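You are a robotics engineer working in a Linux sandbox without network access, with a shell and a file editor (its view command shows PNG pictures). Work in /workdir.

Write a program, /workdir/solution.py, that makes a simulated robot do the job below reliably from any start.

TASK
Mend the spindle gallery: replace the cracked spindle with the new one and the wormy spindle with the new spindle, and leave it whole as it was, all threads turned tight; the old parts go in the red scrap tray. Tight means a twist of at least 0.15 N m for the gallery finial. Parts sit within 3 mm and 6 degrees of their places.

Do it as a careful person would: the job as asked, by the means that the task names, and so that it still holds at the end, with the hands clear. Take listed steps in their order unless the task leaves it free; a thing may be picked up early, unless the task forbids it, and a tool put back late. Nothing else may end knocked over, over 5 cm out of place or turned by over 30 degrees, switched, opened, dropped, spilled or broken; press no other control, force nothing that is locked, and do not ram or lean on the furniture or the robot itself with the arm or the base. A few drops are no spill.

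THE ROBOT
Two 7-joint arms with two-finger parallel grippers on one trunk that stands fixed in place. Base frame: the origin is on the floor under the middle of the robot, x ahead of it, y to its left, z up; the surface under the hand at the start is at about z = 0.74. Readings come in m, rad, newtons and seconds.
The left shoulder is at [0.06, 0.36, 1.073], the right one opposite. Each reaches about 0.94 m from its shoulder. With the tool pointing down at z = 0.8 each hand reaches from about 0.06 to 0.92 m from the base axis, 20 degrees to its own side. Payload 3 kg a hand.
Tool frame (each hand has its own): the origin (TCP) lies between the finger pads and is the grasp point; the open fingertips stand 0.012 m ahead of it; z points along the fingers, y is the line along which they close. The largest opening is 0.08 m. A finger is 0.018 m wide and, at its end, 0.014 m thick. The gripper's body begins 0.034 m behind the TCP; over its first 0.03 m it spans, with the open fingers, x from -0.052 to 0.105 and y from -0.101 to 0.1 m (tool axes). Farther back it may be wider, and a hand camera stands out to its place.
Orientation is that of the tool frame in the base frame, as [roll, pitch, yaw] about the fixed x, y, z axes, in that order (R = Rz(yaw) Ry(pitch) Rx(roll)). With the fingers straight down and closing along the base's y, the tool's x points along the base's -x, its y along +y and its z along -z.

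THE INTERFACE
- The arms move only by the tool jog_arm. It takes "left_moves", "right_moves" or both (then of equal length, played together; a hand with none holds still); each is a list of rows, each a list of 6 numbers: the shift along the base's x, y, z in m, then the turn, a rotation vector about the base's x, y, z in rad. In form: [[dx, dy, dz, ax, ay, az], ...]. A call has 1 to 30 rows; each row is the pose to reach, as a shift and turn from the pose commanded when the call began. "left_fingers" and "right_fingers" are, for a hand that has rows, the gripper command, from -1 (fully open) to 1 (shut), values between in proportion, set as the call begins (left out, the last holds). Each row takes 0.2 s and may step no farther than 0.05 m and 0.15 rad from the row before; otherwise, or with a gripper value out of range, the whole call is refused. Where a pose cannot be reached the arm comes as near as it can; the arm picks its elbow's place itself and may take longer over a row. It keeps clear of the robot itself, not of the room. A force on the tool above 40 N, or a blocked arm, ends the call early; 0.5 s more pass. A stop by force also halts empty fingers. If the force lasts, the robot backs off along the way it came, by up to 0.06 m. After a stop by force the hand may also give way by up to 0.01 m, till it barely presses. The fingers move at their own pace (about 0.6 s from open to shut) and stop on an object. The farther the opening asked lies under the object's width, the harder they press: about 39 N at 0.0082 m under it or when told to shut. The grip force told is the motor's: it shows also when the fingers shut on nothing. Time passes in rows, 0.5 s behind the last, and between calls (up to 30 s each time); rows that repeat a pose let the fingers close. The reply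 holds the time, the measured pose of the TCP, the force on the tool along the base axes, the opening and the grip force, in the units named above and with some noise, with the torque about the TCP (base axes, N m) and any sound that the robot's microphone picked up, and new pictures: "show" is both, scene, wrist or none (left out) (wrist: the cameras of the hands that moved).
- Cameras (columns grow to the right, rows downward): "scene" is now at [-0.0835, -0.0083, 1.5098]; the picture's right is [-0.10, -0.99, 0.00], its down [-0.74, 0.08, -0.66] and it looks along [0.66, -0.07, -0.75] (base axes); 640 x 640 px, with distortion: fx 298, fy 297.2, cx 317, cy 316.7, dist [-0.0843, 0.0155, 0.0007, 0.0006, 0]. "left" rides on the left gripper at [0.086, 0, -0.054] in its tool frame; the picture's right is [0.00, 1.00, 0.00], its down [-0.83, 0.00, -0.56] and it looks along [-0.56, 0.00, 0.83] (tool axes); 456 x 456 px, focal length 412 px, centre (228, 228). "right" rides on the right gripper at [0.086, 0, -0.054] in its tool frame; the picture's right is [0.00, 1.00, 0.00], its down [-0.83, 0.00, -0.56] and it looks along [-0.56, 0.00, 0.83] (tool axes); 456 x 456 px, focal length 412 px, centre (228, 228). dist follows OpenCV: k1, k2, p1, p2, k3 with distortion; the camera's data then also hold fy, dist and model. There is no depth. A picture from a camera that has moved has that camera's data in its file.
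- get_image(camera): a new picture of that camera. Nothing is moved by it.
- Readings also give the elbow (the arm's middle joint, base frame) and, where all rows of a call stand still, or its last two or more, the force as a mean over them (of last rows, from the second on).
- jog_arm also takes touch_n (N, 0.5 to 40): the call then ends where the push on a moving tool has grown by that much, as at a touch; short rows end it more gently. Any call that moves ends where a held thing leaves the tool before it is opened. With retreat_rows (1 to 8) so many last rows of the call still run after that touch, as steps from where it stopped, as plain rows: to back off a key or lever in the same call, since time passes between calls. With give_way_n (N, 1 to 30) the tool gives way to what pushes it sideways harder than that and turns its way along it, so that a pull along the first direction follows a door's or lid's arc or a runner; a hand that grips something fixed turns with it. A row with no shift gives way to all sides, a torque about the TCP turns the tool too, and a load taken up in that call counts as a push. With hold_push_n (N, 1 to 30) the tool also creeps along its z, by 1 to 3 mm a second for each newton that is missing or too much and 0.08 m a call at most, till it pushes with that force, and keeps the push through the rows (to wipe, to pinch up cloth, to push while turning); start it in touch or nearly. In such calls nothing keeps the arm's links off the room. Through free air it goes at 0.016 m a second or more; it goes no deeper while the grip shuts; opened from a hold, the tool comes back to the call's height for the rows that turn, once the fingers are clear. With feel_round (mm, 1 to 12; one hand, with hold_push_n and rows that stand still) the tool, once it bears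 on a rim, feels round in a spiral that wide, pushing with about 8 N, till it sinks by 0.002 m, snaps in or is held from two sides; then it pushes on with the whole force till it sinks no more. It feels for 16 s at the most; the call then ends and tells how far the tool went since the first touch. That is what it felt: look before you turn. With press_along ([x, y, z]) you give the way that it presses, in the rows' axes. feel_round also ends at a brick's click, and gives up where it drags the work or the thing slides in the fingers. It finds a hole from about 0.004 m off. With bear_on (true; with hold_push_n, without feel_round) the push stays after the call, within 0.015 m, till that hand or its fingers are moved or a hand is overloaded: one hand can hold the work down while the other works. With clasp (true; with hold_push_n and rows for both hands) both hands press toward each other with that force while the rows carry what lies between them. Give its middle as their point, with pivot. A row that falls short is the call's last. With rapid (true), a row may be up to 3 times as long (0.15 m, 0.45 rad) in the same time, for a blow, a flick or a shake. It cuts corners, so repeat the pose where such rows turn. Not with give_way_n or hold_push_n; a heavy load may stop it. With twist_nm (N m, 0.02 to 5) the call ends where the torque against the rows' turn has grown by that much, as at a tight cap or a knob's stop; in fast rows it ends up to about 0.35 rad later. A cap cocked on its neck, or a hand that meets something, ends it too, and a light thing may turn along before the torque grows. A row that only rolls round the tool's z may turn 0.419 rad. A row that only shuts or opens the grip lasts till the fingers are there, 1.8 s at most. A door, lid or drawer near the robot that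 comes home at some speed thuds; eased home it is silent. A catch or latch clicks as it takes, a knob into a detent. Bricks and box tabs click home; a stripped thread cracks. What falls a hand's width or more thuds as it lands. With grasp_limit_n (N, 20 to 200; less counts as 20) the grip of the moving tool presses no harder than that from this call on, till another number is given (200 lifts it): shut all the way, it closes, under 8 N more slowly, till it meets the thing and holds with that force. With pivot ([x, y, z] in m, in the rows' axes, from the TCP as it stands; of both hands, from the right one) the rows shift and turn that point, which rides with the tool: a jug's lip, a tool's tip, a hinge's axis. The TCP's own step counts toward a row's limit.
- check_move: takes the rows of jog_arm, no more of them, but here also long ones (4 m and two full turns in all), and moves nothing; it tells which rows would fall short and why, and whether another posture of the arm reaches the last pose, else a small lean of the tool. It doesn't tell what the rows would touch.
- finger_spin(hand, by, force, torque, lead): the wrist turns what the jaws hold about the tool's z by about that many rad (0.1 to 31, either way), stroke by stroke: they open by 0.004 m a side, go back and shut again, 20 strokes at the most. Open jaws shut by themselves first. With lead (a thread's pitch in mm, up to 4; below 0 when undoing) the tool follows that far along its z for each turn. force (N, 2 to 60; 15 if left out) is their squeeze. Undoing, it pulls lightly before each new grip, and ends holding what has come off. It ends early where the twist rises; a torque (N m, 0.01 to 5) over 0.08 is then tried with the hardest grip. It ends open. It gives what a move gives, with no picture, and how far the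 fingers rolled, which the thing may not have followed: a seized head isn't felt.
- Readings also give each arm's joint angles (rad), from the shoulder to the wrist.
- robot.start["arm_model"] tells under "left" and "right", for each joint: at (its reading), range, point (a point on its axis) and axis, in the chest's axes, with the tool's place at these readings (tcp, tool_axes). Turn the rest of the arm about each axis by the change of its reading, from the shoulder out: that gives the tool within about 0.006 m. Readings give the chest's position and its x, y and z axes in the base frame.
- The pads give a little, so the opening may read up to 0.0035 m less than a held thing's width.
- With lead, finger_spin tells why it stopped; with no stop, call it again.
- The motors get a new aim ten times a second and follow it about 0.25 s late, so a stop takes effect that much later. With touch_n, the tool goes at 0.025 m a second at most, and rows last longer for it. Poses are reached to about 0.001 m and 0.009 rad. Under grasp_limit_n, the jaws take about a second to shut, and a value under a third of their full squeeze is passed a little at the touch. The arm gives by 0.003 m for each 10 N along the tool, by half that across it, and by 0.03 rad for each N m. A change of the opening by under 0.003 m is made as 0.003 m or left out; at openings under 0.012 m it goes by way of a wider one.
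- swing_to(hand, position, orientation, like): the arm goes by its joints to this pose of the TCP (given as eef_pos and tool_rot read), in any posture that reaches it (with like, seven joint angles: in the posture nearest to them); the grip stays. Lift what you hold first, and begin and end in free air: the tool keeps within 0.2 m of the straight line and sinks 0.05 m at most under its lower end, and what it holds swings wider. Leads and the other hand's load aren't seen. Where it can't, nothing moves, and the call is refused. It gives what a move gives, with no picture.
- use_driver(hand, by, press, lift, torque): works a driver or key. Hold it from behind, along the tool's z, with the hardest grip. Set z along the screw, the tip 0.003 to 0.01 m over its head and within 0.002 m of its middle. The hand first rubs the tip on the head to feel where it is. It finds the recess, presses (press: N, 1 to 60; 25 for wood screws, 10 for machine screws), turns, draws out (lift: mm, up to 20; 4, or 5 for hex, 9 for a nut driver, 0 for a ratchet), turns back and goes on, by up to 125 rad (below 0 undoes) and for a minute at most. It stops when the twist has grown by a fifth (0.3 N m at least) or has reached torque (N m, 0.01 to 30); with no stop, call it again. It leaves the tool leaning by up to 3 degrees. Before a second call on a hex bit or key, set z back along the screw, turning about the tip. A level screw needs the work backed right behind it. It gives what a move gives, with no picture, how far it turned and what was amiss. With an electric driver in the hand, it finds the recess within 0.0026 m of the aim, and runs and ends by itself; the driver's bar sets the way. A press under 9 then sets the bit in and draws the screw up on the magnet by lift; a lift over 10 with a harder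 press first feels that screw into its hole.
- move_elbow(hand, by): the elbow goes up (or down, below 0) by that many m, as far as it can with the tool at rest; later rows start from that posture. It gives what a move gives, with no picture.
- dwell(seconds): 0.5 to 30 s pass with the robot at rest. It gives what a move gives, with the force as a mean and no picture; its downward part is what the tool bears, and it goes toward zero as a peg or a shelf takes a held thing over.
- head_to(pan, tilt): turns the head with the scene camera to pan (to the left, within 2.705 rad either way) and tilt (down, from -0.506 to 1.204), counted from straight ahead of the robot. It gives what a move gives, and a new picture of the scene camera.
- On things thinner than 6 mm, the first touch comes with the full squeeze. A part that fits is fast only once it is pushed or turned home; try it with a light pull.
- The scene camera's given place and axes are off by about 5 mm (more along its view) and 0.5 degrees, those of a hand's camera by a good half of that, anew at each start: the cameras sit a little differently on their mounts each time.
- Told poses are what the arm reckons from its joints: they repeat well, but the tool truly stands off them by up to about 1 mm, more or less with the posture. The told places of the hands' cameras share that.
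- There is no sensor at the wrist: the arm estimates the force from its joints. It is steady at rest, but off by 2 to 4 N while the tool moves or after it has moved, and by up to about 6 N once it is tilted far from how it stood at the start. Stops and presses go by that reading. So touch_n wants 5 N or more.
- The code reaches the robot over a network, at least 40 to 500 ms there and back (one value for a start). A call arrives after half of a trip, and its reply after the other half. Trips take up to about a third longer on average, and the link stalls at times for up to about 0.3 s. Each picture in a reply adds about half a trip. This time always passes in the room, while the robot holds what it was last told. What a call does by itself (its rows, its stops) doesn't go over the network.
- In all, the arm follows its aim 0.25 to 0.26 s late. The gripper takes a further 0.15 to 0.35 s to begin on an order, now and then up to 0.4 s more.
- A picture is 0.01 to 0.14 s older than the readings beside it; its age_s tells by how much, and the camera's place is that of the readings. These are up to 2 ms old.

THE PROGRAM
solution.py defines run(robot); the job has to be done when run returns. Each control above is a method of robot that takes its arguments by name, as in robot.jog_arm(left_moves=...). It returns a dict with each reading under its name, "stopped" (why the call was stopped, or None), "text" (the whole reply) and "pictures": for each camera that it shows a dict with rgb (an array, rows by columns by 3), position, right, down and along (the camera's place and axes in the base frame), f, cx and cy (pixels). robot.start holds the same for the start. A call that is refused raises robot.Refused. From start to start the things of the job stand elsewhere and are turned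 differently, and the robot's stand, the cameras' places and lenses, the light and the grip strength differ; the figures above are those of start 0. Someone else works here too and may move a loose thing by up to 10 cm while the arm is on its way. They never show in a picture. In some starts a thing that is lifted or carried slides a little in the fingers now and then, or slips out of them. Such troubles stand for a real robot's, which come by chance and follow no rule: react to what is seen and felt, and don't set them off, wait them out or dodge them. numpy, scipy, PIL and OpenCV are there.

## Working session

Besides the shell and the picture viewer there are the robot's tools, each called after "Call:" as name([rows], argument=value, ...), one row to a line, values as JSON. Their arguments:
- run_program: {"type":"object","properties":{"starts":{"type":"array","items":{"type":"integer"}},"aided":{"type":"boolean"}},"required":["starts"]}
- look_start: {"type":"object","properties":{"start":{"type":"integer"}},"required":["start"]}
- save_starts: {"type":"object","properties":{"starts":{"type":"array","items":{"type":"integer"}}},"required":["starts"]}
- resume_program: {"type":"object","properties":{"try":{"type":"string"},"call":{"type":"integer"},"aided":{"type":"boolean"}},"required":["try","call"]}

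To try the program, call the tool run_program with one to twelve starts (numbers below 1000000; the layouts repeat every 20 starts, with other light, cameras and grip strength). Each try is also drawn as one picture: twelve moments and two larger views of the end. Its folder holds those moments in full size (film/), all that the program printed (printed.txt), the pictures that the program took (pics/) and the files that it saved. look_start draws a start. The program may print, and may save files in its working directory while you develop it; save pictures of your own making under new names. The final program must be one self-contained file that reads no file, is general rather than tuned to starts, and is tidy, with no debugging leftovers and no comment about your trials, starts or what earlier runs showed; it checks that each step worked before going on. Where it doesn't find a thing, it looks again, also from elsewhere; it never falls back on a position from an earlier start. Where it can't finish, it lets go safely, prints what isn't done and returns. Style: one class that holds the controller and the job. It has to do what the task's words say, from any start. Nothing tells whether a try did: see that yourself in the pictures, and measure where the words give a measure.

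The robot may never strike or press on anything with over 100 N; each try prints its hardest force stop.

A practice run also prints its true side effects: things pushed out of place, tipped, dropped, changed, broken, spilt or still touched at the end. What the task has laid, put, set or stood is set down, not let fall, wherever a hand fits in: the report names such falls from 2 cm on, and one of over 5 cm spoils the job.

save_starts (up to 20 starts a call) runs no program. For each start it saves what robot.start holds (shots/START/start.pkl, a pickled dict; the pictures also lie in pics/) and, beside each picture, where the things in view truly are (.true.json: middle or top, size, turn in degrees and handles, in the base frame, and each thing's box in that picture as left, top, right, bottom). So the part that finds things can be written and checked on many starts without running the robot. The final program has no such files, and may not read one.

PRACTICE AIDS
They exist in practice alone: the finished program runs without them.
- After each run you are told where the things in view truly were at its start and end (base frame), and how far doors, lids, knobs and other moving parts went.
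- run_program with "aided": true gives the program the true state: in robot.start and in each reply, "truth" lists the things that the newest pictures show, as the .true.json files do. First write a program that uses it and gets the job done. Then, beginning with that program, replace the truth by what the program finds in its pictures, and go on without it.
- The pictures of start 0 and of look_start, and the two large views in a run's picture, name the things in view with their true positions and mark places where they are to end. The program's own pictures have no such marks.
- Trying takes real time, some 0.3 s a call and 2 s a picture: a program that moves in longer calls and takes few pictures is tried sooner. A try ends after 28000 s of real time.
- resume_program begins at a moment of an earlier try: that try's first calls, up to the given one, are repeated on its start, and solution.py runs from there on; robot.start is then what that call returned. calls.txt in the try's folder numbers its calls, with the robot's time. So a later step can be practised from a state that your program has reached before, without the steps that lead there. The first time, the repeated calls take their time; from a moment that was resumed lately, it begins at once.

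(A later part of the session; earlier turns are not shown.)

```bash
cd /workdir && sed -n 1,520p src/b_job.py
```

```text
# ---------------------------------------------------------------- the robot

SIDE = {'left': 1, 'right': -1}
TABLE_HEIGHT = 0.74
FINGERTIP = 12
STUD_LENGTH = 6
HALF_TURN = np.arange(-6, 6) * np.pi / 12
FULL_TURN = np.arange(-12, 12) * np.pi / 12

# The hand behind its fingers, in the tool's axes: body, connector, camera, its bracket, grip handle, wrist.
HAND = [box((42, 204), (-112, -34)), box((26, 34), (-83, -44), (-40, 0)), box((39, 30), (-85, -47), (93.5, 0)),
        box((55, 16), (-100, -70), (52.5, 0)), box((110, 180), (-152, -112)), box((90, 90), (-270, -152))]
CAMERA = pose([0.086, 0, -0.054], np.array([Y, [-0.8276, 0, -0.5613], [-0.5613, 0, 0.8276]]).T)


def fingers(opening):
    half = opening / MM / 2
    return [part for k in (-1, 1) for part in (box((19, 15), (-12, 12.5), (0, k * (half + 7))),
                                               box((23, 25), (-34, -10), (0, k * (half + 13))))]


def skin(boxes, gap=8 * MM):
    """Points all over the faces of the boxes."""
    points = []
    for s in boxes:
        lines = [np.linspace(a, b, int((b - a) / gap) + 2) for a, b in zip(s.low, s.high)]
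        grid = np.array(list(itertools.product(*lines)))
        points.append(grid[((grid == s.low) | (grid == s.high)).any(1)])
    return np.vstack(points)


HAND_SKIN = skin(HAND)


def tool_pose(p=(0, 0, 0), yaw=0.0, lean=0.0):
    """Fingers down. At yaw 0 the camera is on the robot's side; lean tips the fingers away from the camera."""
    return pose(p, turn(UP * yaw) @ turn(-Y * lean) @ np.diag([-1.0, 1.0, -1.0]))


def tool_yaw(T):
    return float(np.arctan2(-T[0, 1], T[1, 1]))


def viewpoint(target, distance, yaw=0.0, lean=0.0):
    """The tool pose at which the hand's camera looks at the target from that distance."""
    T = tool_pose(yaw=yaw, lean=lean)
    return pose(target - place(T @ CAMERA, UP * distance)) @ T


def wrap(angle):
    return (angle + np.pi) % (2 * np.pi) - np.pi


def upright(T):
    return pose(T[:3, 3], turn(UP * heading(T)))


def at(x=0.0, y=0.0, z=0.0):
    """A shift given in mm, as a pose."""
    return pose(np.array([x, y, z]) * MM)


class GalleryMender:
    """The controller of both arms, and the job."""

    RESTING_POSTURE = [0.6, -0.75, -0.6, 2.55, -0.45, 1.27, 0.3]
    FINIAL_GRIP = tool_pose([0, 0, 14 * MM])
    TIGHT_TWIST = 0.25
    NUDGES = ((0, 0), (0, 0), (1.3, 0), (-1.3, 0), (0, 1.3), (0, -1.3), (2.5, 0), (-2.5, 0))

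    def __init__(self, robot):
        self.robot = robot
        self.now = robot.start
        self.shoulder = {hand: np.add(self.now['chest position'], self.now['arm_model'][hand]['point'][0])
                         for hand in SIDE}
        self.mount = {camera: np.zeros(6) for camera in (*SIDE, 'scene')}
        self.load = dict.fromkeys(SIDE)
        self.holder = self.fitter = None
        self.base = self.stand = self.tray = None
        self.table = TABLE_HEIGHT
        self.filled, self.stocked = list(SLOTS), list(STAND_HOLES)
        self.finial = NS(name='finial', what=FINIAL, width=26 * MM, T=None, home=True)
        self.rail = NS(name='top rail', what=RAIL, width=34 * MM, T=None, home=True)
        self.scrap = np.zeros((0, 3))
        self.scrapped = 0

    # ------------------------------------------------------------ controller

    def call(self, control, **arguments):
        """Runs one control and returns why it stopped, if it did."""
        self.now = getattr(self.robot, control)(**arguments)
        return self.now['stopped']

    def tool(self, hand):
        return pose(self.now[hand + '_eef_pos'], Rotation.from_euler('xyz', self.now[hand + '_tool_rot']).as_matrix())

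    def opening(self, hand):
        return self.now[hand + '_opening']

    def held(self, hand):
        """The pose of the part in the hand."""
        return self.tool(hand) @ inverse(self.load[hand].grip)

    def bearing(self, hand, T):
        way = T[:3, 3] - self.shoulder[hand]
        return np.arctan2(way[1], way[0])

    def roll(self, hand, T):
        """About how far the last joint is from the middle of its range at tool pose T, as a turn to the left."""
        return wrap(tool_yaw(T) - self.bearing(hand, T) + SIDE[hand] * np.pi / 4)

    def in_reach(self, hand, T):
        way = place(T, -0.21 * UP) - self.shoulder[hand]
        along = way @ T[:3, 2]
        stretch = np.hypot(along, np.linalg.norm(way - along * T[:3, 2]) - 0.088)
        return 0.2 < stretch < 0.705 and abs(self.roll(hand, T)) < 2.75

    def path(self, hand, start, goal, step, turn_step):
        """Poses straight to the goal; the tool rolls the way round that the wrist allows."""
        axis = np.cross(start[:3, 2], goal[:3, 2])
        swing = unit(axis) * np.arctan2(np.linalg.norm(axis), start[:3, 2] @ goal[:3, 2])
        twist = heading(inverse(pose(R=turn(swing)) @ start) @ goal)
        allowed = self.roll(hand, start) + self.bearing(hand, start) - self.roll(hand, goal) - self.bearing(hand, goal)
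        twist = allowed + wrap(twist - allowed)
        count = int(max(apart(start, goal) / step, np.hypot(twist, np.linalg.norm(swing)) / turn_step)) + 1
        return [pose((1 - k) * start[:3, 3] + k * goal[:3, 3], turn(swing * k) @ start[:3, :3] @ turn(UP * twist * k))
                for k in np.arange(1, count + 1) / count]

    def rows(self, hand, poses):
        tool = self.tool(hand)
        return {hand + '_moves': [[*map(float, T[:3, 3] - tool[:3, 3]),
                                   *map(float, Rotation.from_matrix(T[:3, :3] @ tool[:3, :3].T).as_rotvec())]
                                  for T in poses]}

    def route(self, hand, start, goal):
        """The corners of a way to the goal that passes over the gallery."""
        height = self.table + (0.172 if self.finial.home else 0.152) + (self.load[hand].hang if self.load[hand] else 0.03)
        return [raised(end, height - end[2, 3]) for end in (start, goal) if end[2, 3] < height - 0.005] + [goal]

    def can_visit(self, hand, *goals):
        """Whether the arm gets to the goals, one after the other, from its present posture."""
        poses = [self.tool(hand)]
        for goal in goals:
            for corner in self.route(hand, poses[-1], goal):
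                poses += self.path(hand, poses[-1], corner, 1.0, 0.7)
        return 'every row is in reach' in self.robot.check_move(**self.rows(hand, poses[1:31]))['text']

    def jog(self, hand, goal, step=0.04, turn_step=0.125, **options):
        """Moves the tool straight to the goal, and returns why it stopped, if it did."""
        while True:
            start = self.tool(hand)
            poses = self.path(hand, start, goal, step, turn_step)
            stopped = self.call('jog_arm', **self.rows(hand, poses[:22]), **options)
            self.check_load(hand)
            if stopped or len(poses) <= 22 or np.allclose(start, self.tool(hand), atol=0.02):
                return stopped

    def move(self, hand, goal, step=0.04, **options):
        """A move that has to arrive."""
        stopped = self.jog(hand, goal, step, **options)
        if stopped or apart(self.tool(hand), goal) > 0.008:
            raise RuntimeError(f'the {hand} hand did not get through ({stopped or "out of reach"})')

    def settle(self, hand, goal, point=(0, 0, 0)):
        """Moves until the point, given in the tool's axes, is as near to its goal as the arm can bring it."""
        self.move(hand, goal, 0.02)
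        for _ in range(4):
            tool = self.tool(hand)
            miss = place(goal, point) - place(tool, point)
            askew = Rotation.from_matrix(goal[:3, :3] @ tool[:3, :3].T).magnitude()
            if np.linalg.norm(miss[:2]) < 0.3 * MM and abs(miss[2]) < 0.7 * MM and askew < 0.006:
                break
            self.move(hand, goal if askew >= 0.006 else pose(miss) @ tool)

    def travel(self, hand, goal, strict=True):
        """Goes to the goal over the gallery; unless strict, as near to it as the arm reaches."""
        for corner in self.route(hand, self.tool(hand), goal):
            if strict or corner is not goal:
                self.move(hand, corner)
            elif self.jog(hand, corner):
                raise RuntimeError(f'the {hand} hand met something ({self.now["stopped"]})')

    def park(self, hand):
        """Brings the hand back beside the work, and its arm into a posture far from the ends of its joints."""
        self.travel(hand, tool_pose([0.42, 0.41 * SIDE[hand], 1.1]), strict=False)
        if np.abs(np.subtract(self.now[hand + '_joint angles'], self.RESTING_POSTURE)).max() > 0.3:
            self.call('swing_to', hand=hand, position=[0.42, 0.41 * SIDE[hand], 1.1], orientation=[np.pi, 0.0, np.pi],
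                      like=self.RESTING_POSTURE)

    def set_jaws(self, hand, opening, **options):
        self.call('jog_arm', **{hand + '_moves': [[0.0] * 6], hand + '_fingers': float(1 - opening / 0.04)}, **options)

    def grasp(self, hand, part, T):
        """Shuts the jaws on the part, which is at pose T."""
        self.set_jaws(hand, 0.0)
        if not -4.5 * MM < self.opening(hand) - part.width < 3 * MM:
            self.set_jaws(hand, part.width + 0.014)
            raise RuntimeError(f'the jaws missed the {part.name}')
        part.grip = inverse(T) @ self.tool(hand)
        part.grip = nudge(part.grip, [0, place(inverse(part.grip), np.zeros(3))[1], 0, 0, 0, 0])
        part.hang = max(0.03, self.tool(hand)[2, 3] - place(T, skin(part.what.solids))[:, 2].min())
        part.home = False
        self.load[hand] = part

    def release(self, hand):
        part = self.load[hand]
        part.T, self.load[hand] = self.held(hand), None
        self.set_jaws(hand, part.width + 0.013)

    def check_load(self, hand):
        part = self.load[hand]
        if part and self.opening(hand) < part.width / 2 - 2 * MM:
            part.T, self.load[hand] = self.held(hand), None
            part.dropped = True
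            raise RuntimeError(f'the {part.name} slipped out of the {hand} hand')

    # ------------------------------------------------------------ seeing

    def look(self, camera):
        picture = self.robot.get_image(camera=camera)['pictures'][camera]
        covers = [(fingers(self.opening(hand)) + ([] if hand == camera else HAND), self.tool(hand)) for hand in SIDE]
        return make_view(picture, self.mount[camera], covers)

    def look_from(self, hand, T):
        self.travel(hand, T, strict=False)
        return self.look(hand)

    def look_at_gallery(self, hand, point, distance, yaw=0.0, lean=0.0):
        return self.look_from(hand, self.base @ viewpoint(np.array(point) * MM, distance, yaw, lean))

    def gallery(self):
        return gallery(self.filled, self.rail.home, self.finial.home)

    def obstacles(self):
        known = [(self.gallery().solids, self.base), (stand(self.stocked).solids, self.stand), (TRAY_WALLS, self.tray)]
        return [(solids, T) for solids, T in known if T is not None]

    def clearance(self, T, opening):
        """How near the hand comes to the known things at tool pose T."""
        body, tips = place(T, HAND_SKIN), place(T, skin(fingers(opening), 5 * MM))
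        return min(gaps(np.vstack([body, tips]), self.obstacles()).min(), body[:, 2].min() - self.table)

    def past_load(self, hand, view):
        """The view, with what the hand holds blocking the sight."""
        load = [(self.load[hand].what.solids, self.held(hand))] if self.load[hand] else []
        return NS(**{**vars(view), 'covers': view.covers + load})

    def measure_base(self, views):
        """Measures the gallery anew, since it has some play in its cleats."""
        found = max((fit(views, self.gallery(), self.base @ at(x, y), [2 * MM, 2 * MM, MM, 0.002, 0.002, 0.006])
                     for x, y in ((0, 0), (2, 0), (-2, 0), (0, 2), (0, -2))), key=lambda f: f.support)
        if found.support < 0.45:
            raise RuntimeError('the gallery is not to be seen where it stood')
        self.base = upright(found.T)
        return found.T

    def measure_load(self, hand, view):
        """Measures how the part sits in the jaws, since it may have slid or turned between the pads."""
        part, tool = self.load[hand], self.tool(hand)
        poses = [nudge(tool, [0, 0, 0, 0, angle, 0]) @ inverse(part.grip) for angle in np.linspace(-0.4, 0.4, 21)]
        guesses = search(view, part.what, poses, lattice(0.018, 1.5 * MM, tool[:3, [0, 2]].T), 1.5 * MM, count=3)
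        for guesses in ([self.held(hand), *guesses], None):
            guesses = guesses or [pose(tool[:3, 0] * x * MM) @ found.T for x in range(-8, 9, 2)]
            found = max((fit([view], part.what, T, [3 * MM, 0.7 * MM, 3 * MM, 0.005, 0.04, 0.005], axes=tool)
                         for T in guesses), key=lambda f: f.support * f.contrast)
        if found.support * found.contrast < 0.2:
            raise RuntimeError(f'the {part.name} is not to be seen in the {hand} hand')
        part.grip = inverse(found.T) @ tool

    def seek(self, hand, name, what, guess, angles, view=None):
        """Finds a thing that stands on the table near the guess, looking round more widely if need be."""
        for k, shift in enumerate(sorted(lattice(0.16, 0.16), key=np.linalg.norm)):
            spot = pose(guess[:3, 3] * [1, 1, 0] + shift + self.table * UP)
            if view is None or k:
                view = self.look_from(hand, viewpoint(spot[:3, 3] + 0.03 * UP, 0.36, lean=-0.15))
            found = locate(self.past_load(hand, view), what, spot, 0.14, angles, avoid=[(BOARD, self.base)])
            if found.support > 0.4 and found.contrast > 0.28 and found.support + found.contrast > 1.0:
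                return found.T
        raise RuntimeError(f'the {name} is not to be found')

    # ------------------------------------------------------------ getting to know the place

    def survey(self):
        """Finds the gallery, the stand and the tray with the head camera, and shares out the work."""
        for hand in SIDE:
            self.park(hand)
        for pan, tilt_down in ((0.0, 0.8), (0.4, 0.9), (-0.4, 0.9), (0.0, 0.6)):
            self.call('head_to', pan=pan, tilt=tilt_down)
            view = self.look('scene')
            ahead = pose([0.65, pan, TABLE_HEIGHT]) @ at(z=-TABLE_Z)
            found = locate(view, gallery(), ahead, 0.45, np.linspace(-1.4, 1.4, 17))
            if found.support > 0.5 and found.contrast > 0.35:
                break
        else:
            raise RuntimeError('the gallery is not to be found')
        self.base = found.T
        around = pose(place(self.base, UP * TABLE_Z * MM))
        self.stand = locate(view, stand(), around, 0.4, HALF_TURN, avoid=[(BOARD, self.base)]).T
        self.tray = locate(view, TRAY, around, 0.45, HALF_TURN, avoid=[(BOARD, self.base)]).T
        hands = sorted(SIDE, key=lambda hand: SIDE[hand] * (self.stand[1, 3] - self.base[1, 3]))
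        if not self.in_reach(hands[0], self.base @ at(z=FINIAL_Z + 60) @ self.FINIAL_GRIP):
            hands.reverse()
        self.holder, self.fitter = hands

    def feel_height(self, hand):
        """How high the gallery stands, from a touch on its rail with the fingertips."""
        self.set_jaws(hand, 0.012)
        spot = self.base @ tool_pose(np.array([0, 77 * SIDE[hand], FINIAL_Z + FINGERTIP]) * MM)
        self.travel(hand, raised(spot, 0.012))
        if not self.jog(hand, raised(spot, -0.009), 0.001, touch_n=6):
            raise RuntimeError(f'the {hand} hand does not feel the rail')
        height = self.tool(hand)[2, 3] - (FINIAL_Z + FINGERTIP) * MM
        self.move(hand, raised(self.tool(hand), 0.04))
        self.set_jaws(hand, 0.08)
        return height

    def calibrate(self, hand, poses):
        """Finds how the hand's camera sits on its mount, from views of the gallery at these tool poses."""
        for yaw in (0.0, 0.3, -0.3):
            overview = self.look_at_gallery(hand, (0, 0, 80), 0.42, yaw, 0.2)
            found = locate(overview, self.gallery(), self.base, 0.06, (-0.08, 0, 0.08))
            if found.support > 0.35 and found.contrast > 0.25:
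                break
        else:
            raise RuntimeError(f'the {hand} hand does not see the gallery')
        self.base = found.T
        views = [overview] + [self.look_from(hand, self.base @ T) for T in poses]
        rough = fit([tinted(view, 'teal') for view in views], self.gallery(), self.base,
                    [8 * MM, 8 * MM, 3 * MM, 0.002, 0.002, 0.02], 30, mount=self.mount[hand])
        self.base = upright(rough.T)
        self.base[2, 3] = self.feel_height(hand)
        found = max((fit(views, self.gallery(), self.base, [3 * MM, 3 * MM, 0.05 * MM, 0.002, 0.002, 0.01], reach,
                         mount=rough.mount) for reach in (8, 14)), key=lambda f: f.support)
        if found.support < 0.6:
            raise RuntimeError(f'the views of the {hand} hand do not agree')
        self.mount[hand], self.base = found.mount, upright(found.T)
        self.table = self.base[2, 3] + TABLE_Z * MM
        for view in views:
            view.eye = nudge(view.told, found.mount)
        return views

    def rate_spindles(self, hand, yaw=0.0):
        """The blemishes of the spindle in each slot."""
        rating = {}
        for y in (-77, 77):
            view = self.look_at_gallery(hand, (0, y, 68), 0.25, yaw, 0.5)
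            base = self.measure_base([view])
            rating.update({slot: blemishes(view, base @ at(0, slot, SLOT_Z)) for slot in SLOTS if slot * y > 0})
        return rating

    def examine(self):
        """Readies the hand that changes the spindles, and finds the slots of the cracked and the wormy one."""
        hand = self.fitter
        self.calibrate(hand, [viewpoint(np.array(point) * MM, distance, yaw * SIDE[hand], lean)
                              for point, distance, yaw, lean in (((0, 0, 110), 0.22, 1.0, -0.2),
                                                                 ((0, 0, 110), 0.22, -1.0, 0.0),
                                                                 ((0, 50, 90), 0.2, 0.0, 0.6),
                                                                 ((0, -50, 90), 0.2, 0.0, 0.6))])
        worst = {slot: NS(share=0.0, length=0.0) for slot in SLOTS}
        for yaw in (0.0, 0.5, -0.5):
            for slot, seen in self.rate_spindles(hand, yaw).items():
                worst[slot] = max(worst[slot], seen, key=lambda b: b.share)
            order = sorted(SLOTS, key=lambda slot: -worst[slot].share)
            if worst[order[1]].share > 0.015 + 2 * worst[order[2]].share:
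                break
        else:
            raise RuntimeError('the damaged spindles cannot be told from the sound ones')
        self.stand = self.seek(hand, 'stand with the new spindles', stand(), self.stand, HALF_TURN)
        self.park(hand)
        return sorted(order[:2], key=lambda slot: -worst[slot].length)

    # ------------------------------------------------------------ the finial

    def round_poses(self, hand, T):
        """Tool poses over T, a quarter turn apart, across the range of the wrist."""
        middle = self.bearing(hand, T) - SIDE[hand] * np.pi / 4
        return [tool_pose(T[:3, 3], middle + SIDE[hand] * k * np.pi / 2) for k in (1.5, 0.5, -0.5, -1.5)]

    def centre_on_finial(self, hand, centre):
        """Brings the open jaws round the finial on its stud, and returns how high it stands over the rail."""
        seat = pose(centre)
        view = self.look(hand)
        found = max((fit([view], FINIAL, raised(seat, z * MM), [0.5 * MM, 0.5 * MM, 2 * MM, 0.01, 0.01, 0])
                     for z in (0, 2, 4, 6)), key=lambda f: f.support)
        if found.support < 0.35:
            raise RuntimeError('the finial is not to be seen on its stud')
        height = found.T[2, 3] - centre[2]
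        goal = tool_pose(centre + UP * np.clip(height + 12.5 * MM, 14 * MM, 19 * MM), tool_yaw(self.tool(hand)))
        if apart(goal, self.tool(hand)) > 0.01:
            self.move(hand, goal, 0.01, touch_n=10)
        self.settle(hand, goal)
        return height

    def unscrew_finial(self):
        hand = self.holder
        over = self.round_poses(hand, self.base @ at(z=FINIAL_Z + 75))
        views = self.calibrate(hand, [viewpoint(UP * 0.09, 0.24, lean=0.5)] + [inverse(self.base) @ T for T in over])
        centre = fit(views[2:], FINIAL, self.base @ at(z=FINIAL_Z), [2 * MM, 2 * MM, 0.3 * MM, 0, 0, 0]).T[:3, 3]
        self.finial_spot = self.free_spot(hand)
        self.set_jaws(hand, 0.04)
        self.travel(hand, tool_pose(centre + 0.05 * UP, tool_yaw(self.tool(hand))))
        before = -np.inf
        for _ in range(10):
            height = self.centre_on_finial(hand, centre)
            if height > 4.5 * MM and height - before < 1.2 * MM and self.draw_finial_off():
                return
            before = height
            stopped = self.call('finger_spin', hand=hand, by=-31, force=30, torque=0.6, lead=-1.0)
            if 'come off' in (stopped or '') and self.draw_finial_off():
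                return
        raise RuntimeError('the finial does not come off')

    def draw_finial_off(self):
        """Lifts the finial a little, and tells whether the gallery stayed behind; if not, lets it down again."""
        hand, start = self.holder, self.tool(self.holder)
        self.grasp(hand, self.finial, tool_pose(start[:3, 3], tool_yaw(start)) @ inverse(self.FINIAL_GRIP))
        self.jog(hand, raised(start, 0.006), 0.002, touch_n=20)
        view = self.past_load(hand, self.look(hand))
        stayed, rose = (fit([view], self.gallery(), raised(self.base, z), [MM, MM, 0.3 * MM, 0.002, 0.002, 0.004])
                        for z in (0, 0.005))
        if stayed.support > rose.support and not self.now['stopped']:
            self.move(hand, raised(start, 0.02), 0.005, touch_n=10)
            return True
        self.jog(hand, start, 0.002, touch_n=8)
        self.release(hand)
        self.finial.home = True
        return False

    def free_spot(self, hand):
        """A tool pose at which the finial can be stood on bare table in front of the gallery."""
        middle = place(self.base, [-0.13, 0, TABLE_Z * MM])
        view = self.look_from(hand, viewpoint(middle, 0.38, heading(self.base), -0.25))
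        self.tray = self.seek(hand, 'scrap tray', TRAY, self.tray, HALF_TURN, view)
        spots = middle + lattice(0.2, 0.01)
        patches = project(view, spots[:, None] + lattice(0.025, 0.005))
        shade = sample(view.rgb, patches).sum(2)
        bare = ((sample(view.tints['plain'], patches).mean(1) > 0.93) & in_frame(view, patches).all(1)
                & (shade.std(1) < 0.15 * shade.mean(1)))
        merit = np.minimum(gaps(spots, self.obstacles()), 0.045) - 0.1 * np.linalg.norm(spots - middle, axis=1)
        for spot in spots[bare][np.argsort(-merit[bare])][:60]:
            T = self.best_pose(hand, [pose(spot, turn(UP * yaw)) @ self.FINIAL_GRIP for yaw in FULL_TURN[::2]], 0.04)
            if T is not None and self.clearance(T, 0.04) > 0.012:
                return T
        raise RuntimeError('there is no free place for the finial')

    def best_pose(self, hand, poses, opening, enough=0.02):
        """Of the tool poses in reach, the one that leaves the hand most room, with the wrist least turned."""
        poses = [T for T in poses if self.in_reach(hand, T)]
        return max(poses, default=None,
                   key=lambda T: min(self.clearance(T, opening), enough) - 0.001 * abs(self.roll(hand, T)))

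    def set_finial_down(self):
        hand = self.holder
        self.travel(hand, raised(self.finial_spot, 0.04))
        if not self.jog(hand, raised(self.finial_spot, -0.006), 0.01, touch_n=6):
            raise RuntimeError('the finial did not meet the table')
        self.release(hand)
        self.move(hand, raised(self.tool(hand), 0.05))

    def fetch_finial(self):
        hand, finial = self.holder, self.finial
        self.set_jaws(hand, 0.045)
        self.tray = self.seek(hand, 'scrap tray', TRAY, self.tray, HALF_TURN)
        T = self.seek(hand, 'finial', FINIAL, finial.T, (0,))
        goal = self.best_pose(hand, [P @ self.FINIAL_GRIP for P in turned(T, FULL_TURN)], 0.045)
        self.travel(hand, raised(goal, 0.04))
        found = locate(self.look(hand), FINIAL, T, 0.015)
        if found.support < 0.4 or found.contrast < 0.3:
            raise RuntimeError('the finial is no longer where it was seen')
        goal = pose(found.T[:3, 3] - T[:3, 3]) @ goal
        self.move(hand, goal, 0.01, touch_n=10)
        self.settle(hand, goal)
        self.grasp(hand, finial, goal @ inverse(self.FINIAL_GRIP))

    def find_stud(self, hand):
        """Where the finial's underside comes to lie on the rail, measured from all round."""
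        views = [self.look_from(hand, T) for T in self.round_poses(hand, self.base @ at(z=FINIAL_Z + 50))]
        base = self.measure_base(views)
        found = fit(views, thing('gold', [STUD], screens=rail_shapes(RAIL_Z)[0]), base, [MM, MM, 0.2 * MM, 0, 0, 0], 4)
        return place(found.T, UP * FINIAL_Z * MM)

    def start_finial(self, centre):
        """Sets the held finial on top of its stud. The touch tells how far it has slid down, the picture the rest."""
        hand, finial = self.holder, self.finial
        top = pose(centre + STUD_LENGTH * MM * UP, self.base[:3, :3])
        self.travel(hand, raised(top, 0.025) @ finial.grip)
        for _ in range(4):
            self.settle(hand, raised(top, 0.008) @ finial.grip)
            self.jog(hand, raised(self.tool(hand), -0.014), 0.0015, touch_n=5)
            resting = raised(self.held(hand), top[2, 3] - self.held(hand)[2, 3])
            found = fit([tinted(self.look(hand), 'gold')], FINIAL, resting, [4 * MM, 0.3 * MM, 0.1 * MM, 0, 0.05, 0],
                        24, axes=self.tool(hand))
            finial.grip = inverse(found.T) @ self.tool(hand)
            if self.now['stopped'] and apart(found.T, top) < 2 * MM and tilt(found.T) < 0.08:
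                self.load[hand], finial.home = None, True
                return
            self.move(hand, raised(self.tool(hand), 0.008))
        raise RuntimeError('the finial does not come to sit on its stud')

    def tighten_finial(self, centre):
        hand = self.holder
        for _ in range(8):
            self.call('finger_spin', hand=hand, by=31, force=15, torque=0.3, lead=1.0)
            if self.centre_on_finial(hand, centre) < 1.6 * MM:
                break
        else:
            raise RuntimeError('the finial does not run down its thread')
        for _ in range(6):
            if self.turn_finial_hard(hand):
                self.move(hand, raised(self.tool(hand), 0.05))
                return
            self.centre_on_finial(hand, centre)
        raise RuntimeError('the finial does not turn tight')

    def turn_finial_hard(self, hand):
        """One stroke with a firm grip, whose slipping limits the twist. Tells whether the finial was tight already."""
        middle = self.bearing(hand, self.tool(hand)) - SIDE[hand] * np.pi / 4
        centre = self.tool(hand)[:3, 3]
```

```bash
cd /workdir && sed -n 520,730p src/b_job.py; cat dev/hooks.py dev/build.sh dev/lg.sh
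```

```text
        centre = self.tool(hand)[:3, 3]
        for yaw in (middle + 1.9, middle + 1.7):
            self.move(hand, tool_pose(centre, yaw))
        self.set_jaws(hand, 0.0, grasp_limit_n=32)
        resisted = self.jog(hand, tool_pose(centre, middle + 1.4), twist_nm=self.TIGHT_TWIST, turn_step=0.03)
        self.jog(hand, tool_pose(centre, middle + (1.0 if resisted else -1.7)))
        self.set_jaws(hand, 0.04)
        return bool(resisted)

    # ------------------------------------------------------------ the rail

    def lift_rail(self):
        hand, rail = self.holder, self.rail
        grip = tool_pose([0, 0, 3 * MM], -SIDE[hand] * np.pi / 2)
        self.set_jaws(hand, 0.05)
        view = self.look_from(hand, self.base @ at(z=RAIL_Z + 45) @ grip)
        found = fit([view], RAIL, self.base @ at(z=RAIL_Z), [1.5 * MM, 1.5 * MM, 0.5 * MM, 0, 0, 0.005])
        if found.support < 0.45:
            raise RuntimeError('the rail is not to be seen on the gallery')
        self.move(hand, found.T @ grip, 0.01, touch_n=10)
        self.settle(hand, found.T @ grip)
        self.grasp(hand, rail, found.T)
        self.move(hand, raised(self.tool(hand), 0.03), 0.005, touch_n=15)
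        aside = self.base @ at(0, SIDE[hand] * 550, RAIL_Z + 50) @ grip
        self.travel(hand, aside, strict=False)

    def refit_rail(self):
        hand, rail = self.holder, self.rail
        views = []
        for x in (-45, 0):
            view = self.look_from(hand, self.base @ at(x, 0, RAIL_Z + 48) @ rail.grip)
            self.measure_load(hand, view)
            views.append(self.past_load(hand, view))
        seat = self.measure_base(views) @ at(z=RAIL_Z)
        self.settle(hand, raised(seat, 0.024) @ rail.grip)
        self.jog(hand, raised(self.tool(hand), -0.028), 0.003, touch_n=8)
        if self.held(hand)[2, 3] - seat[2, 3] > 2.5 * MM:
            raise RuntimeError('the rail does not go down over its pins')
        self.release(hand)
        rail.home = True
        self.move(hand, raised(self.tool(hand), 0.05))

    # ------------------------------------------------------------ the spindles

    def spindle_grip(self, stops, leans):
        """A grip on a spindle's upper collar with which the arm gets to all the stops."""
        for yaw, lean in itertools.product((0.0, -0.3, 0.3), leans):
            grip = tool_pose([0, 0, 83 * MM], yaw, lean)
            if self.can_visit(self.fitter, *(T @ grip for T in stops)):
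                return grip
        raise RuntimeError('the spindle is out of reach')

    def take_spindle(self, part, T, grip):
        """Grips the spindle that stands at pose T."""
        hand = self.fitter
        self.set_jaws(hand, 0.034)
        view = self.look_from(hand, raised(T @ grip @ at(z=-35), 0.015))
        found = locate(view, SPINDLE, T, 0.006, spread=(2 * MM, 2 * MM, 0.5 * MM, 0.01, 0.01, 0))
        if found.support < 0.4:
            raise RuntimeError(f'the {part.name} is not to be seen in its place')
        goal = pose(place(found.T, grip[:3, 3]), T[:3, :3] @ grip[:3, :3])
        self.move(hand, goal, 0.01, touch_n=10)
        self.settle(hand, goal)
        self.grasp(hand, part, goal @ inverse(grip))

    def draw_out(self, hand):
        self.move(hand, raised(self.tool(hand), 0.02), 0.005, touch_n=30)

    def tray_pose(self, hand):
        """The tool pose that lays the held spindle in the tray, nearly level and with its foot on the floor."""
        part, options = self.load[hand], []
        axis = np.linspace(-11, 102, 8)[:, None] * UP * MM
        level = pose(R=turn(-UP * tool_yaw(part.grip)))
        taken = self.scrap if len(self.scrap) else np.zeros((1, 3))
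        for yaw, x, y in itertools.product(FULL_TURN, (-26, -13, 0, 13, 26), (-40, -20, 0, 20, 40)):
            lying = at(x, y, TRAY_FLOOR + 9.5) @ pose(R=turn(UP * yaw)) @ at(x=-43) @ pose(R=turn(Y * 1.25)) @ level
            points = place(lying, axis)[:, :2]
            margin = (np.array([64.5, 92]) * MM - np.abs(points)).min()
            T = self.tray @ lying @ part.grip
            if margin > 0.015 and self.in_reach(hand, T) and self.in_reach(hand, raised(T, 0.17)):
                room = np.linalg.norm(points[:, None] - taken[:, :2], axis=2).min(initial=0.024)
                rolled = abs(self.roll(hand, T) - self.roll(hand, self.tool(hand)))
                options.append((min(margin, 0.025) + 2 * room - 0.004 * rolled, T))
        options = [(merit + 5 * min(self.clearance(T, 0.032), 0.008), T)
                   for merit, T in sorted(options, key=lambda o: -o[0])[:120]]
        for _, T in sorted(options, key=lambda o: -o[0]):
            if self.can_visit(hand, T):
                return T
        raise RuntimeError('the tray is out of reach')

    def lay_in_tray(self):
        hand = self.fitter
        self.measure_load(hand, self.look_from(hand, raised(self.tool(hand), 0.12)))
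        view = self.look_from(hand, raised(self.tray_pose(hand), 0.17))
        self.measure_load(hand, view)
        self.tray = self.seek(hand, 'scrap tray', TRAY, self.tray, HALF_TURN, view)
        goal = self.tray_pose(hand)
        self.travel(hand, raised(goal, 0.06))
        self.jog(hand, goal, 0.01, touch_n=6)
        view = self.past_load(hand, self.look(hand))
        floor = place(self.held(hand), np.outer([-11, 20, 50, 80], UP * MM))[:, None] + lattice(0.012, 0.004)
        floor = floor.reshape(-1, 3) * [1, 1, 0] + UP * (self.table + TRAY_FLOOR * MM)
        pixels = project(view, floor[in_sight(view, floor)])
        if apart(self.tool(hand), goal) > 0.022 or sample(view.tints['plain'], pixels).sum() > 0.1 * len(pixels):
            raise RuntimeError('the tray is no longer where it was seen')
        self.release(hand)
        self.move(hand, raised(self.tool(hand), 0.17))

    def count_scrap(self):
        """How many spindles lie in the tray, by the area of wood on its floor."""
        hand = self.fitter
        self.set_jaws(hand, 0.08)
        view = self.look_from(hand, viewpoint(self.tray[:3, 3], 0.32, self.bearing(hand, self.tray), -0.35))
        self.tray = self.seek(hand, 'scrap tray', TRAY, self.tray, HALF_TURN, view)
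        points = lattice(0.09, 2 * MM) + UP * (TRAY_FLOOR + 10) * MM
        points = points[np.abs(points[:, 0]) < 63 * MM]
        self.scrap = points[sample(view.tints['wood'], project(view, place(self.tray, points))) > 0.5]
        return len(self.scrap) * 4 / 1600

    def insert_spindle(self, slot):
        hand = self.fitter
        part = self.load[hand]
        foot = place(inverse(part.grip), -11 * MM * UP)
        self.travel(hand, self.base @ at(0, slot, SLOT_Z + 32) @ part.grip)
        for x, y in self.NUDGES:
            for height in (18, 14):
                view = self.look(hand)
                self.measure_load(hand, view)
                hole = place(self.measure_base([self.past_load(hand, view)]), np.array([x, slot + y, SLOT_Z]) * MM)
                seat = pose(hole, turn(UP * (tool_yaw(self.tool(hand)) - tool_yaw(part.grip))))
                self.settle(hand, raised(seat, height * MM) @ part.grip, foot)
            self.jog(hand, raised(self.tool(hand), -0.017), 0.002, touch_n=5)
            if self.held(hand)[2, 3] - hole[2] < 3 * MM:
                break
            self.move(hand, raised(self.tool(hand), 0.008))
        else:
            raise RuntimeError(f'the {part.name} does not go into its hole')
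        self.release(hand)
        self.filled.append(slot)
        self.move(hand, raised(self.tool(hand) @ at(z=-35), 0.015), 0.015)

    # ------------------------------------------------------------ the job

    def persist(self, hand, step, *arguments):
        """Does a step; after a setback, gets the hand clear and tries it again."""
        for tries_left in (2, 1, 0):
            try:
                return step(*arguments)
            except RuntimeError as setback:
                if not tries_left:
                    raise
                print(f'Setback: {setback}; trying again.')
                self.jog(hand, raised(self.tool(hand), 0.03), 0.01, touch_n=20)

    def scrap_spindle(self, part, slot):
        if part.home:
            self.park(self.fitter)
            seat = self.base @ at(0, slot, SLOT_Z)
            self.take_spindle(part, seat, self.spindle_grip([seat, raised(seat, 0.14)], (0.7, 0.6)))
            self.filled.remove(slot)
            self.draw_out(self.fitter)
        if not self.load[self.fitter]:
            raise LookupError(f'the {part.name} is lost')
        self.lay_in_tray()
        self.count_scrap()

    def fit_spindle(self, part, slot):
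        hand = self.fitter
        if part.home:
            self.park(hand)
            self.stand = self.seek(hand, 'stand with the new spindles', stand(self.stocked), self.stand, FULL_TURN)
            hole = self.stocked[0]
            T = pose(place(self.stand, np.array([0, hole, STAND_Z]) * MM), self.base[:3, :3])
            self.take_spindle(part, T, self.spindle_grip([T, self.base @ at(0, slot, SLOT_Z)], (0.4, 0.55, 0.25)))
            self.stocked.remove(hole)
            self.draw_out(hand)
        if not self.load[hand]:
            raise LookupError(f'the {part.name} is lost')
        self.insert_spindle(slot)

    def run(self):
        self.survey()
        cracked, wormy = self.examine()
        self.unscrew_finial()
        self.set_finial_down()
        self.lift_rail()
        for name, slot in (('cracked', cracked), ('wormy', wormy)):
            old, new = (NS(name=kind + ' spindle', what=SPINDLE, width=19 * MM, T=None, home=True) for kind in (name, 'new'))
            self.persist(self.fitter, self.scrap_spindle, old, slot)
            self.persist(self.fitter, self.fit_spindle, new, slot)
        self.park(self.fitter)
        self.persist(self.holder, self.refit_rail)
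        centre = self.find_stud(self.holder)
        self.persist(self.holder, self.fetch_finial)
        self.start_finial(centre)
        self.tighten_finial(centre)
        self.rate_spindles(self.holder)
        self.park(self.holder)


def run(robot):
    GalleryMender(robot).run()


# ================================================================ DEV HOOKS (not in the final program)
import functools, pickle, sys, traceback
np.set_printoptions(precision=4, suppress=True, linewidth=250)
LOG = open('log.txt', 'w')
STATE = NS(job=None, calls=0, truth=None, depth=0)
def log(*a): print(' ' * STATE.depth, *a, file=LOG, flush=True)
def _short(v):
    if isinstance(v, np.ndarray) and v.shape == (4, 4): return '<%s h%.1f t%.1f>' % (v[:3, 3].round(4), np.degrees(heading(v)), np.degrees(tilt(v)))
    if isinstance(v, NS) and hasattr(v, 'support'): return '%s s%.2f c%.2f' % (_short(v.T), v.support, v.contrast)
    if isinstance(v, NS): return getattr(v, 'name', getattr(v, 'tint', 'ns'))
    if isinstance(v, (list, tuple)) and len(v) and isinstance(v[0], (NS, np.ndarray)): return '[%d]' % len(v)
    if isinstance(v, float): return '%.4f' % v
    return str(v)[:150]
def _truth(keys=('finial', 'rail', 'spindle', 'base', 'red scrap')):
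    return '; '.join('%s %s y%d t%d' % (o['name'].replace('gallery ', '').replace('spindle', 'sp'), o['centre'], o['yaw'], o['tilt']) for o in STATE.truth or []
                     if 'centre' in o and any(k in o['name'] for k in keys) and 'leaflet' not in o['name'])
class _Robot:
    def __init__(self, robot): self._r = robot; self.start = robot.start; self.Refused = robot.Refused
    def __getattr__(self, name):
        def f(**kw):
            r = getattr(self._r, name)(**kw); STATE.calls += 1
            if name == 'get_image':
                STATE.truth = r.get('truth'); log('  #%d pic %s | %s' % (STATE.calls, kw['camera'], _truth()))
            elif name == 'check_move':
                if 'every row is in reach' not in r['text']: log('  #%d check' % STATE.calls, r['text'][:200])
            elif 'time' in r:
                h = kw.get('hand') or ('left' if 'left_moves' in kw else 'right')
                extra = {k: v for k, v in kw.items() if not k.endswith('_moves') and k != 'hand'}
                more = [l for l in r['text'].split('\n') if not l.startswith(('left_', 'right_', 'chest', 'head', 'time')) and 'joints allow' not in l]
                log('  #%d %.1fs %s %s n%d %s ->' % (STATE.calls, r['time'], name[:4], h[0], len(kw.get(h + '_moves', [])), extra or ''), r[h + '_eef_pos'], r[h + '_tool_rot'], 'F', r[h + '_ft_force'], 'Tz', r[h + '_torque'][2], 'o', r[h + '_opening'], r[h + '_gripper_force'], 'q', np.round(r[h + '_joint angles'], 1).tolist(), *(['!!'] + more if more else []))
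            return r
        return f
def _wrap(fn, name, skip=0):
    @functools.wraps(fn)
    def f(*a, **k):
        if skip: log('> %s' % name, *[_short(v) for v in a[skip:]])
        STATE.depth += 1
        try: r = fn(*a, **k)
        except RuntimeError as e:
            if not getattr(e, 'seen', 0): log('XX', name, e); e.seen = 1
            raise
        finally: STATE.depth -= 1
        if name == 'measure_load':
            p = a[0].load[a[1]]; log('< load', _short(a[0].held(a[1])), 'tcp in part', p.grip[:3, 3], 'lean %.3f' % np.arctan2(p.grip[0, 2], -p.grip[2, 2]))
        elif name == 'calibrate': log('< mount', a[0].mount[a[1]], _short(a[0].base))
        elif name == 'rate_spindles': log('<', {k: '%.3f/%.0f' % (b.share, b.length * 1e3) for k, b in r.items()})
        elif r is not None: log('< %s' % name, _short(r))
        return r
    return f
_QUIET = {'persist', 'can_visit', 'path', 'rows', 'route', 'call', 'tool', 'opening', 'held', 'bearing', 'roll', 'in_reach', 'jog', 'move', 'settle', 'travel', 'set_jaws', 'check_load', 'look', 'look_from', 'look_at_gallery', 'gallery', 'obstacles', 'clearance', 'past_load', 'round_poses', 'best_pose', 'run', 'middle_yaw', 'model', 'hang'}
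for _n, _f in list(vars(GalleryMender).items()):
    if callable(_f) and not _n.startswith('_') and _n not in _QUIET: setattr(GalleryMender, _n, _wrap(_f, _n, 1))
locate = _wrap(locate, 'locate')
_fit = fit
def fit(views, what, T, *a, **k):
    r = _fit(views, what, T, *a, **k)
    if sys._getframe(1).f_code.co_name != 'locate': log('   fit', what.tint, _short(r))
    return r
def run(robot):
    STATE.job = GalleryMender(_Robot(robot))
    try: STATE.job.run()
    except Exception as e:
        log(traceback.format_exc()); print('FAILED', repr(e)[:200])
        if isinstance(e, LookupError) or any(getattr(p, 'dropped', 0) for p in (STATE.job.finial, STATE.job.rail)):
            robot.dwell(seconds=2); STATE.truth = robot.get_image(camera='scene').get('truth'); log('END', _truth())
#!/bin/bash
cd /workdir
cat src/a_vision.py src/b_job.py > solution.py
[ "$1" = final ] || cat dev/hooks.py >> solution.py
for f in "${@:2}"; do cat $f >> solution.py; done
python3 -m py_compile solution.py && wc -l solution.py; rm -rf __pycache__; date
#!/bin/bash
# lg.sh run from-regex count [occurrence] [keep-regex for truth]
f=$(ls -d runs/*$1* | tail -1)/log.txt
awk -v pat="$2" -v k="${4:-1}" '$0 ~ pat {c++} c>=k' $f | python3 -c "
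import sys,re
keep=sys.argv[1]
for l in sys.stdin:
    l=l.rstrip()
    if ' pic ' in l or l.startswith(' END'):
        a,_,b=l.partition('|' if '|' in l else 'END')
        l=a+'| '+';'.join(x for x in b.split(';') if re.search(keep,x))
    l=re.sub(r'\[-1.5708.*?\]|\[-3.1416.*?\]','',l); l=re.sub(r' q \[.*?\]','' if len(sys.argv)<3 else r'\g<0>',l); l=re.sub(r'(?<![0-9])0\.','.',l).replace('  ',' ').replace('jog_ ','').replace(\"'\",'')
    print(l[:260])
" "${5:-finial}" $6 2>/dev/null | head -$3
```

```bash
cd /workdir && dev/lg.sh 017_start43 "> tighten_finial" 70 1 "finial|base"; ls runs/017_start43 runs/017_start43/film
```

```text
 > tighten_finial [ .6685 -.0558 .8758]
  #278 645.4s fing r n0 {by: 31, force: 15, torque: .3, lead: 1.0} -> [.6691, -.0552, .8944] [3.131, -.014, 1.382] F [-.9, 1.1, -1.1] Tz .01 o .039 .1 !! fingers rolled: 17.453 strokes: 7
 > centre_on_finial right [ .6685 -.0558 .8758]
   #279 pic right | finial [.669, -.056, .894] y-133 t0; base [.669, -.056, .817] y-90 t0
   fit gold <[ .6687 -.056  .8766] h.0 t.1> s.49 c.58
   fit gold <[ .6683 -.0557 .8795] h.0 t.3> s.55 c.70
   fit gold <[ .6683 -.0555 .8796] h.0 t.3> s.64 c.68
   fit gold <[ .6687 -.0559 .8813] h-.0 t.0> s.39 c.56
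   #280 646.5s r n1 -> [.6675, -.0554, .8918] [-3.14, .004, 1.381] F [-.1, 1.2, -1.0] Tz .05 o .039 .1
   #281 647.2s r n1 -> [.6687, -.0566, .8915] [-3.14, .003, 1.382] F [-.5, 1.1, -1.1] Tz -.07 o .039 .1
   #282 648.0s r n1 -> [.6689, -.0558, .8927] [-3.14, .004, 1.38] F [-1.1, 1.1, -1.4] Tz -.09 o .039 .1
   #283 648.8s r n1 -> [.6679, -.0556, .8918] [-3.14, .004, 1.38] F [-.4, 1.3, -1.1] Tz -.05 o .039 .0
   #284 649.7s r n1 -> [.6689, -.0558, .8929] [-3.14, .004, 1.38] F [-.8, .8, -1.6] Tz .15 o .039 .0
 < centre_on_finial .0038
  #285 712.7s fing r n0 {by: 31, force: 15, torque: .3, lead: 1.0} -> [.669, -.0547, .8911] [3.136, -.003, 1.367] F [.4, .8, .3] Tz .25 o .039 .1 !! fingers rolled: 15.708 strokes: 6
 > centre_on_finial right [ .6685 -.0558 .8758]
   #286 pic right | finial [.669, -.056, .892] y47 t0; base [.669, -.056, .817] y-90 t0
   fit gold <[ .6683 -.0557 .8769] h.0 t.3> s.53 c.69
   fit gold <[ .6683 -.0557 .877 ] h.0 t.3> s.54 c.68
   fit gold <[ .6686 -.0557 .879 ] h.0 t.1> s.51 c.54
   fit gold <[ .6686 -.0558 .8818] h.0 t.1> s.32 c.36
   #287 713.7s r n1 -> [.6683, -.0557, .8899] [-3.138, -.002, 1.367] F [.4, .3, -.1] Tz .13 o .039 .0
 < centre_on_finial .0012
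 > turn_finial_hard right
   #288 718.9s r n22 -> [.6684, -.0557, .8897] [3.136, .002, -2.208] F [-.5, 2.1, -1.4] Tz -.16 o .039 .0
   #289 723.0s r n18 -> [.6681, -.0552, .8899] [-3.14, .002, .01] F [-.8, .6, .2] Tz .28 o .039 .1
   #290 724.0s r n2 -> [.6682, -.0556, .8903] [-3.14, .002, -.193] F [.3, -1.1, .4] Tz .27 o .039 .1
   #291 725.4s r n1 {right_fingers: 1.0, grasp_limit_n: 32} -> [.668, -.0548, .8892] [-3.14, .002, -.193] F [.7, 1.6, .6] Tz .29 o .025 28.8
   #292 728.0s r n10 {twist_nm: .25} -> [.6678, -.0547, .8895] [-3.14, -.003, -.49] F [-.5, 6.0, .5] Tz .18 o .025 29.0
   #293 733.0s r n22 -> [.6685, -.0555, .8898] [3.135, .0, 3.065] F [1.3, 6.0, -.7] Tz .11 o .025 29.0
   #294 734.1s r n3 -> [.6682, -.0556, .8897] [3.14, .002, 2.688] F [.9, 5.8, -.5] Tz .17 o .025 29.1
   #295 736.1s r n1 {right_fingers: .0} -> [.6682, -.0551, .8889] [-3.14, .004, 2.688] F [-.4, 1.6, .2] Tz .37 o .04 .0
 < turn_finial_hard False
 > centre_on_finial right [ .6685 -.0558 .8758]
   #296 pic right | finial [.669, -.056, .891] y-148 t0; base [.669, -.056, .817] y-90 t0
   fit gold <[ .6688 -.0553 .8766] h.0 t.3> s.54 c.73
   fit gold <[ .6687 -.0552 .8767] h.0 t.4> s.59 c.73
   fit gold <[ .6686 -.0555 .8784] h-.0 t.2> s.50 c.63
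   fit gold <[ .6687 -.0555 .8811] h-.0 t.1> s.37 c.40
   #297 737.2s r n1 -> [.6693, -.0587, .8922] [-3.138, -.003, 2.688] F [-.5, 1.6, -.9] Tz .38 o .04 .1
   #298 738.0s r n1 -> [.6685, -.0558, .8896] [-3.136, -.005, 2.688] F [.4, 1.6, .2] Tz .29 o .04 .1
   #299 738.8s r n1 -> [.6684, -.0563, .8894] [3.135, -.002, 2.688] F [.5, 3.2, -.4] Tz .18 o .04 .1
   #300 739.5s r n1 -> [.6684, -.0551, .8895] [-3.14, .003, 2.688] F [.8, 1.9, -.1] Tz .09 o .04 .1
   #301 740.5s r n1 -> [.6684, -.0563, .8903] [-3.14, .003, 2.688] F [.2, 1.8, -.7] Tz .19 o .04 .0
 < centre_on_finial .0009
 > turn_finial_hard right
   #302 745.5s r n22 -> [.6689, -.0559, .8902] [3.138, .0, -.862] F [-.3, .6, .5] Tz .11 o .04 .0
   #303 747.5s r n7 -> [.6684, -.056, .8904] [-3.14, -.003, .005] F [-1.4, 1.1, .2] Tz .2 o .04 .0
   #304 748.4s r n2 -> [.6686, -.0565, .8908] [-3.138, .002, -.201] F [-.2, 1.7, -.1] Tz .13 o .04 .0
   #305 749.8s r n1 {right_fingers: 1.0, grasp_limit_n: 32} -> [.6678, -.0549, .8904] [-3.137, .002, -.197] F [1.4, 5.4, .8] Tz .23 o .0253 29.0
   #306 752.4s r n10 {twist_nm: .25} -> [.6682, -.0548, .8904] [-3.14, -.002, -.491] F [2.3, 7.7, -1.5] Tz .2 o .0253 29.6
   #307 757.4s r n22 -> [.6681, -.0546, .8916] [3.135, .006, 3.07] F [-.7, 8.7, 1.2] Tz .31 o .0243 25.0
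   #308 759.2s r n4 -> [.6677, -.0502, .8946] [3.133, -.004, 2.684] F [-1.3, 20.5, 7.1] Tz .26 o .0198 29.1
   #309 761.4s r n1 {right_fingers: .0} -> [.6671, -.0482, .8947] [3.128, -.007, 2.682] F [.9, 1.1, -.5] Tz .21 o .04 .0
 < turn_finial_hard False
 > centre_on_finial right [ .6685 -.0558 .8758]
   #310 pic right | finial [.685, -.056, .893] y131 t7; base [.677, -.056, .82] y-90 t7
   fit gold <[ .6685 -.0558 .8756] h-.0 t.0> s.19 c.01
   fit gold <[ .6684 -.056  .8776] h-.0 t.1> s.23 c.00
   fit gold <[ .6685 -.0558 .8799] h.0 t.0> s.21 c.01
   fit gold <[ .6685 -.0558 .8812] h-.0 t.0> s.20 c.02
  XX centre_on_finial the finial is not to be seen on its stud
 Traceback (most recent call last):
 File "solution.py", line 1207, in run
  try: STATE.job.run()
     ~~~~~~~~~~~~~^^
 File "solution.py", line 1138, in run
  self.tighten_finial(centre)
  ~~~~~~~~~~~~~~~~~~~^^^^^^^^
 File "solution.py", line 1184, in f
runs/017_start43:
calls.txt
film
film.png
log.txt
pics
printed.txt
solution.py

runs/017_start43/film:
00_0s.png
01_8s.png
02_34s.png
03_53s.png
04_71s.png
05_100s.png
06_242s.png
07_358s.png
08_420s.png
09_492s.png
10_645s.png
11_762s.png
```

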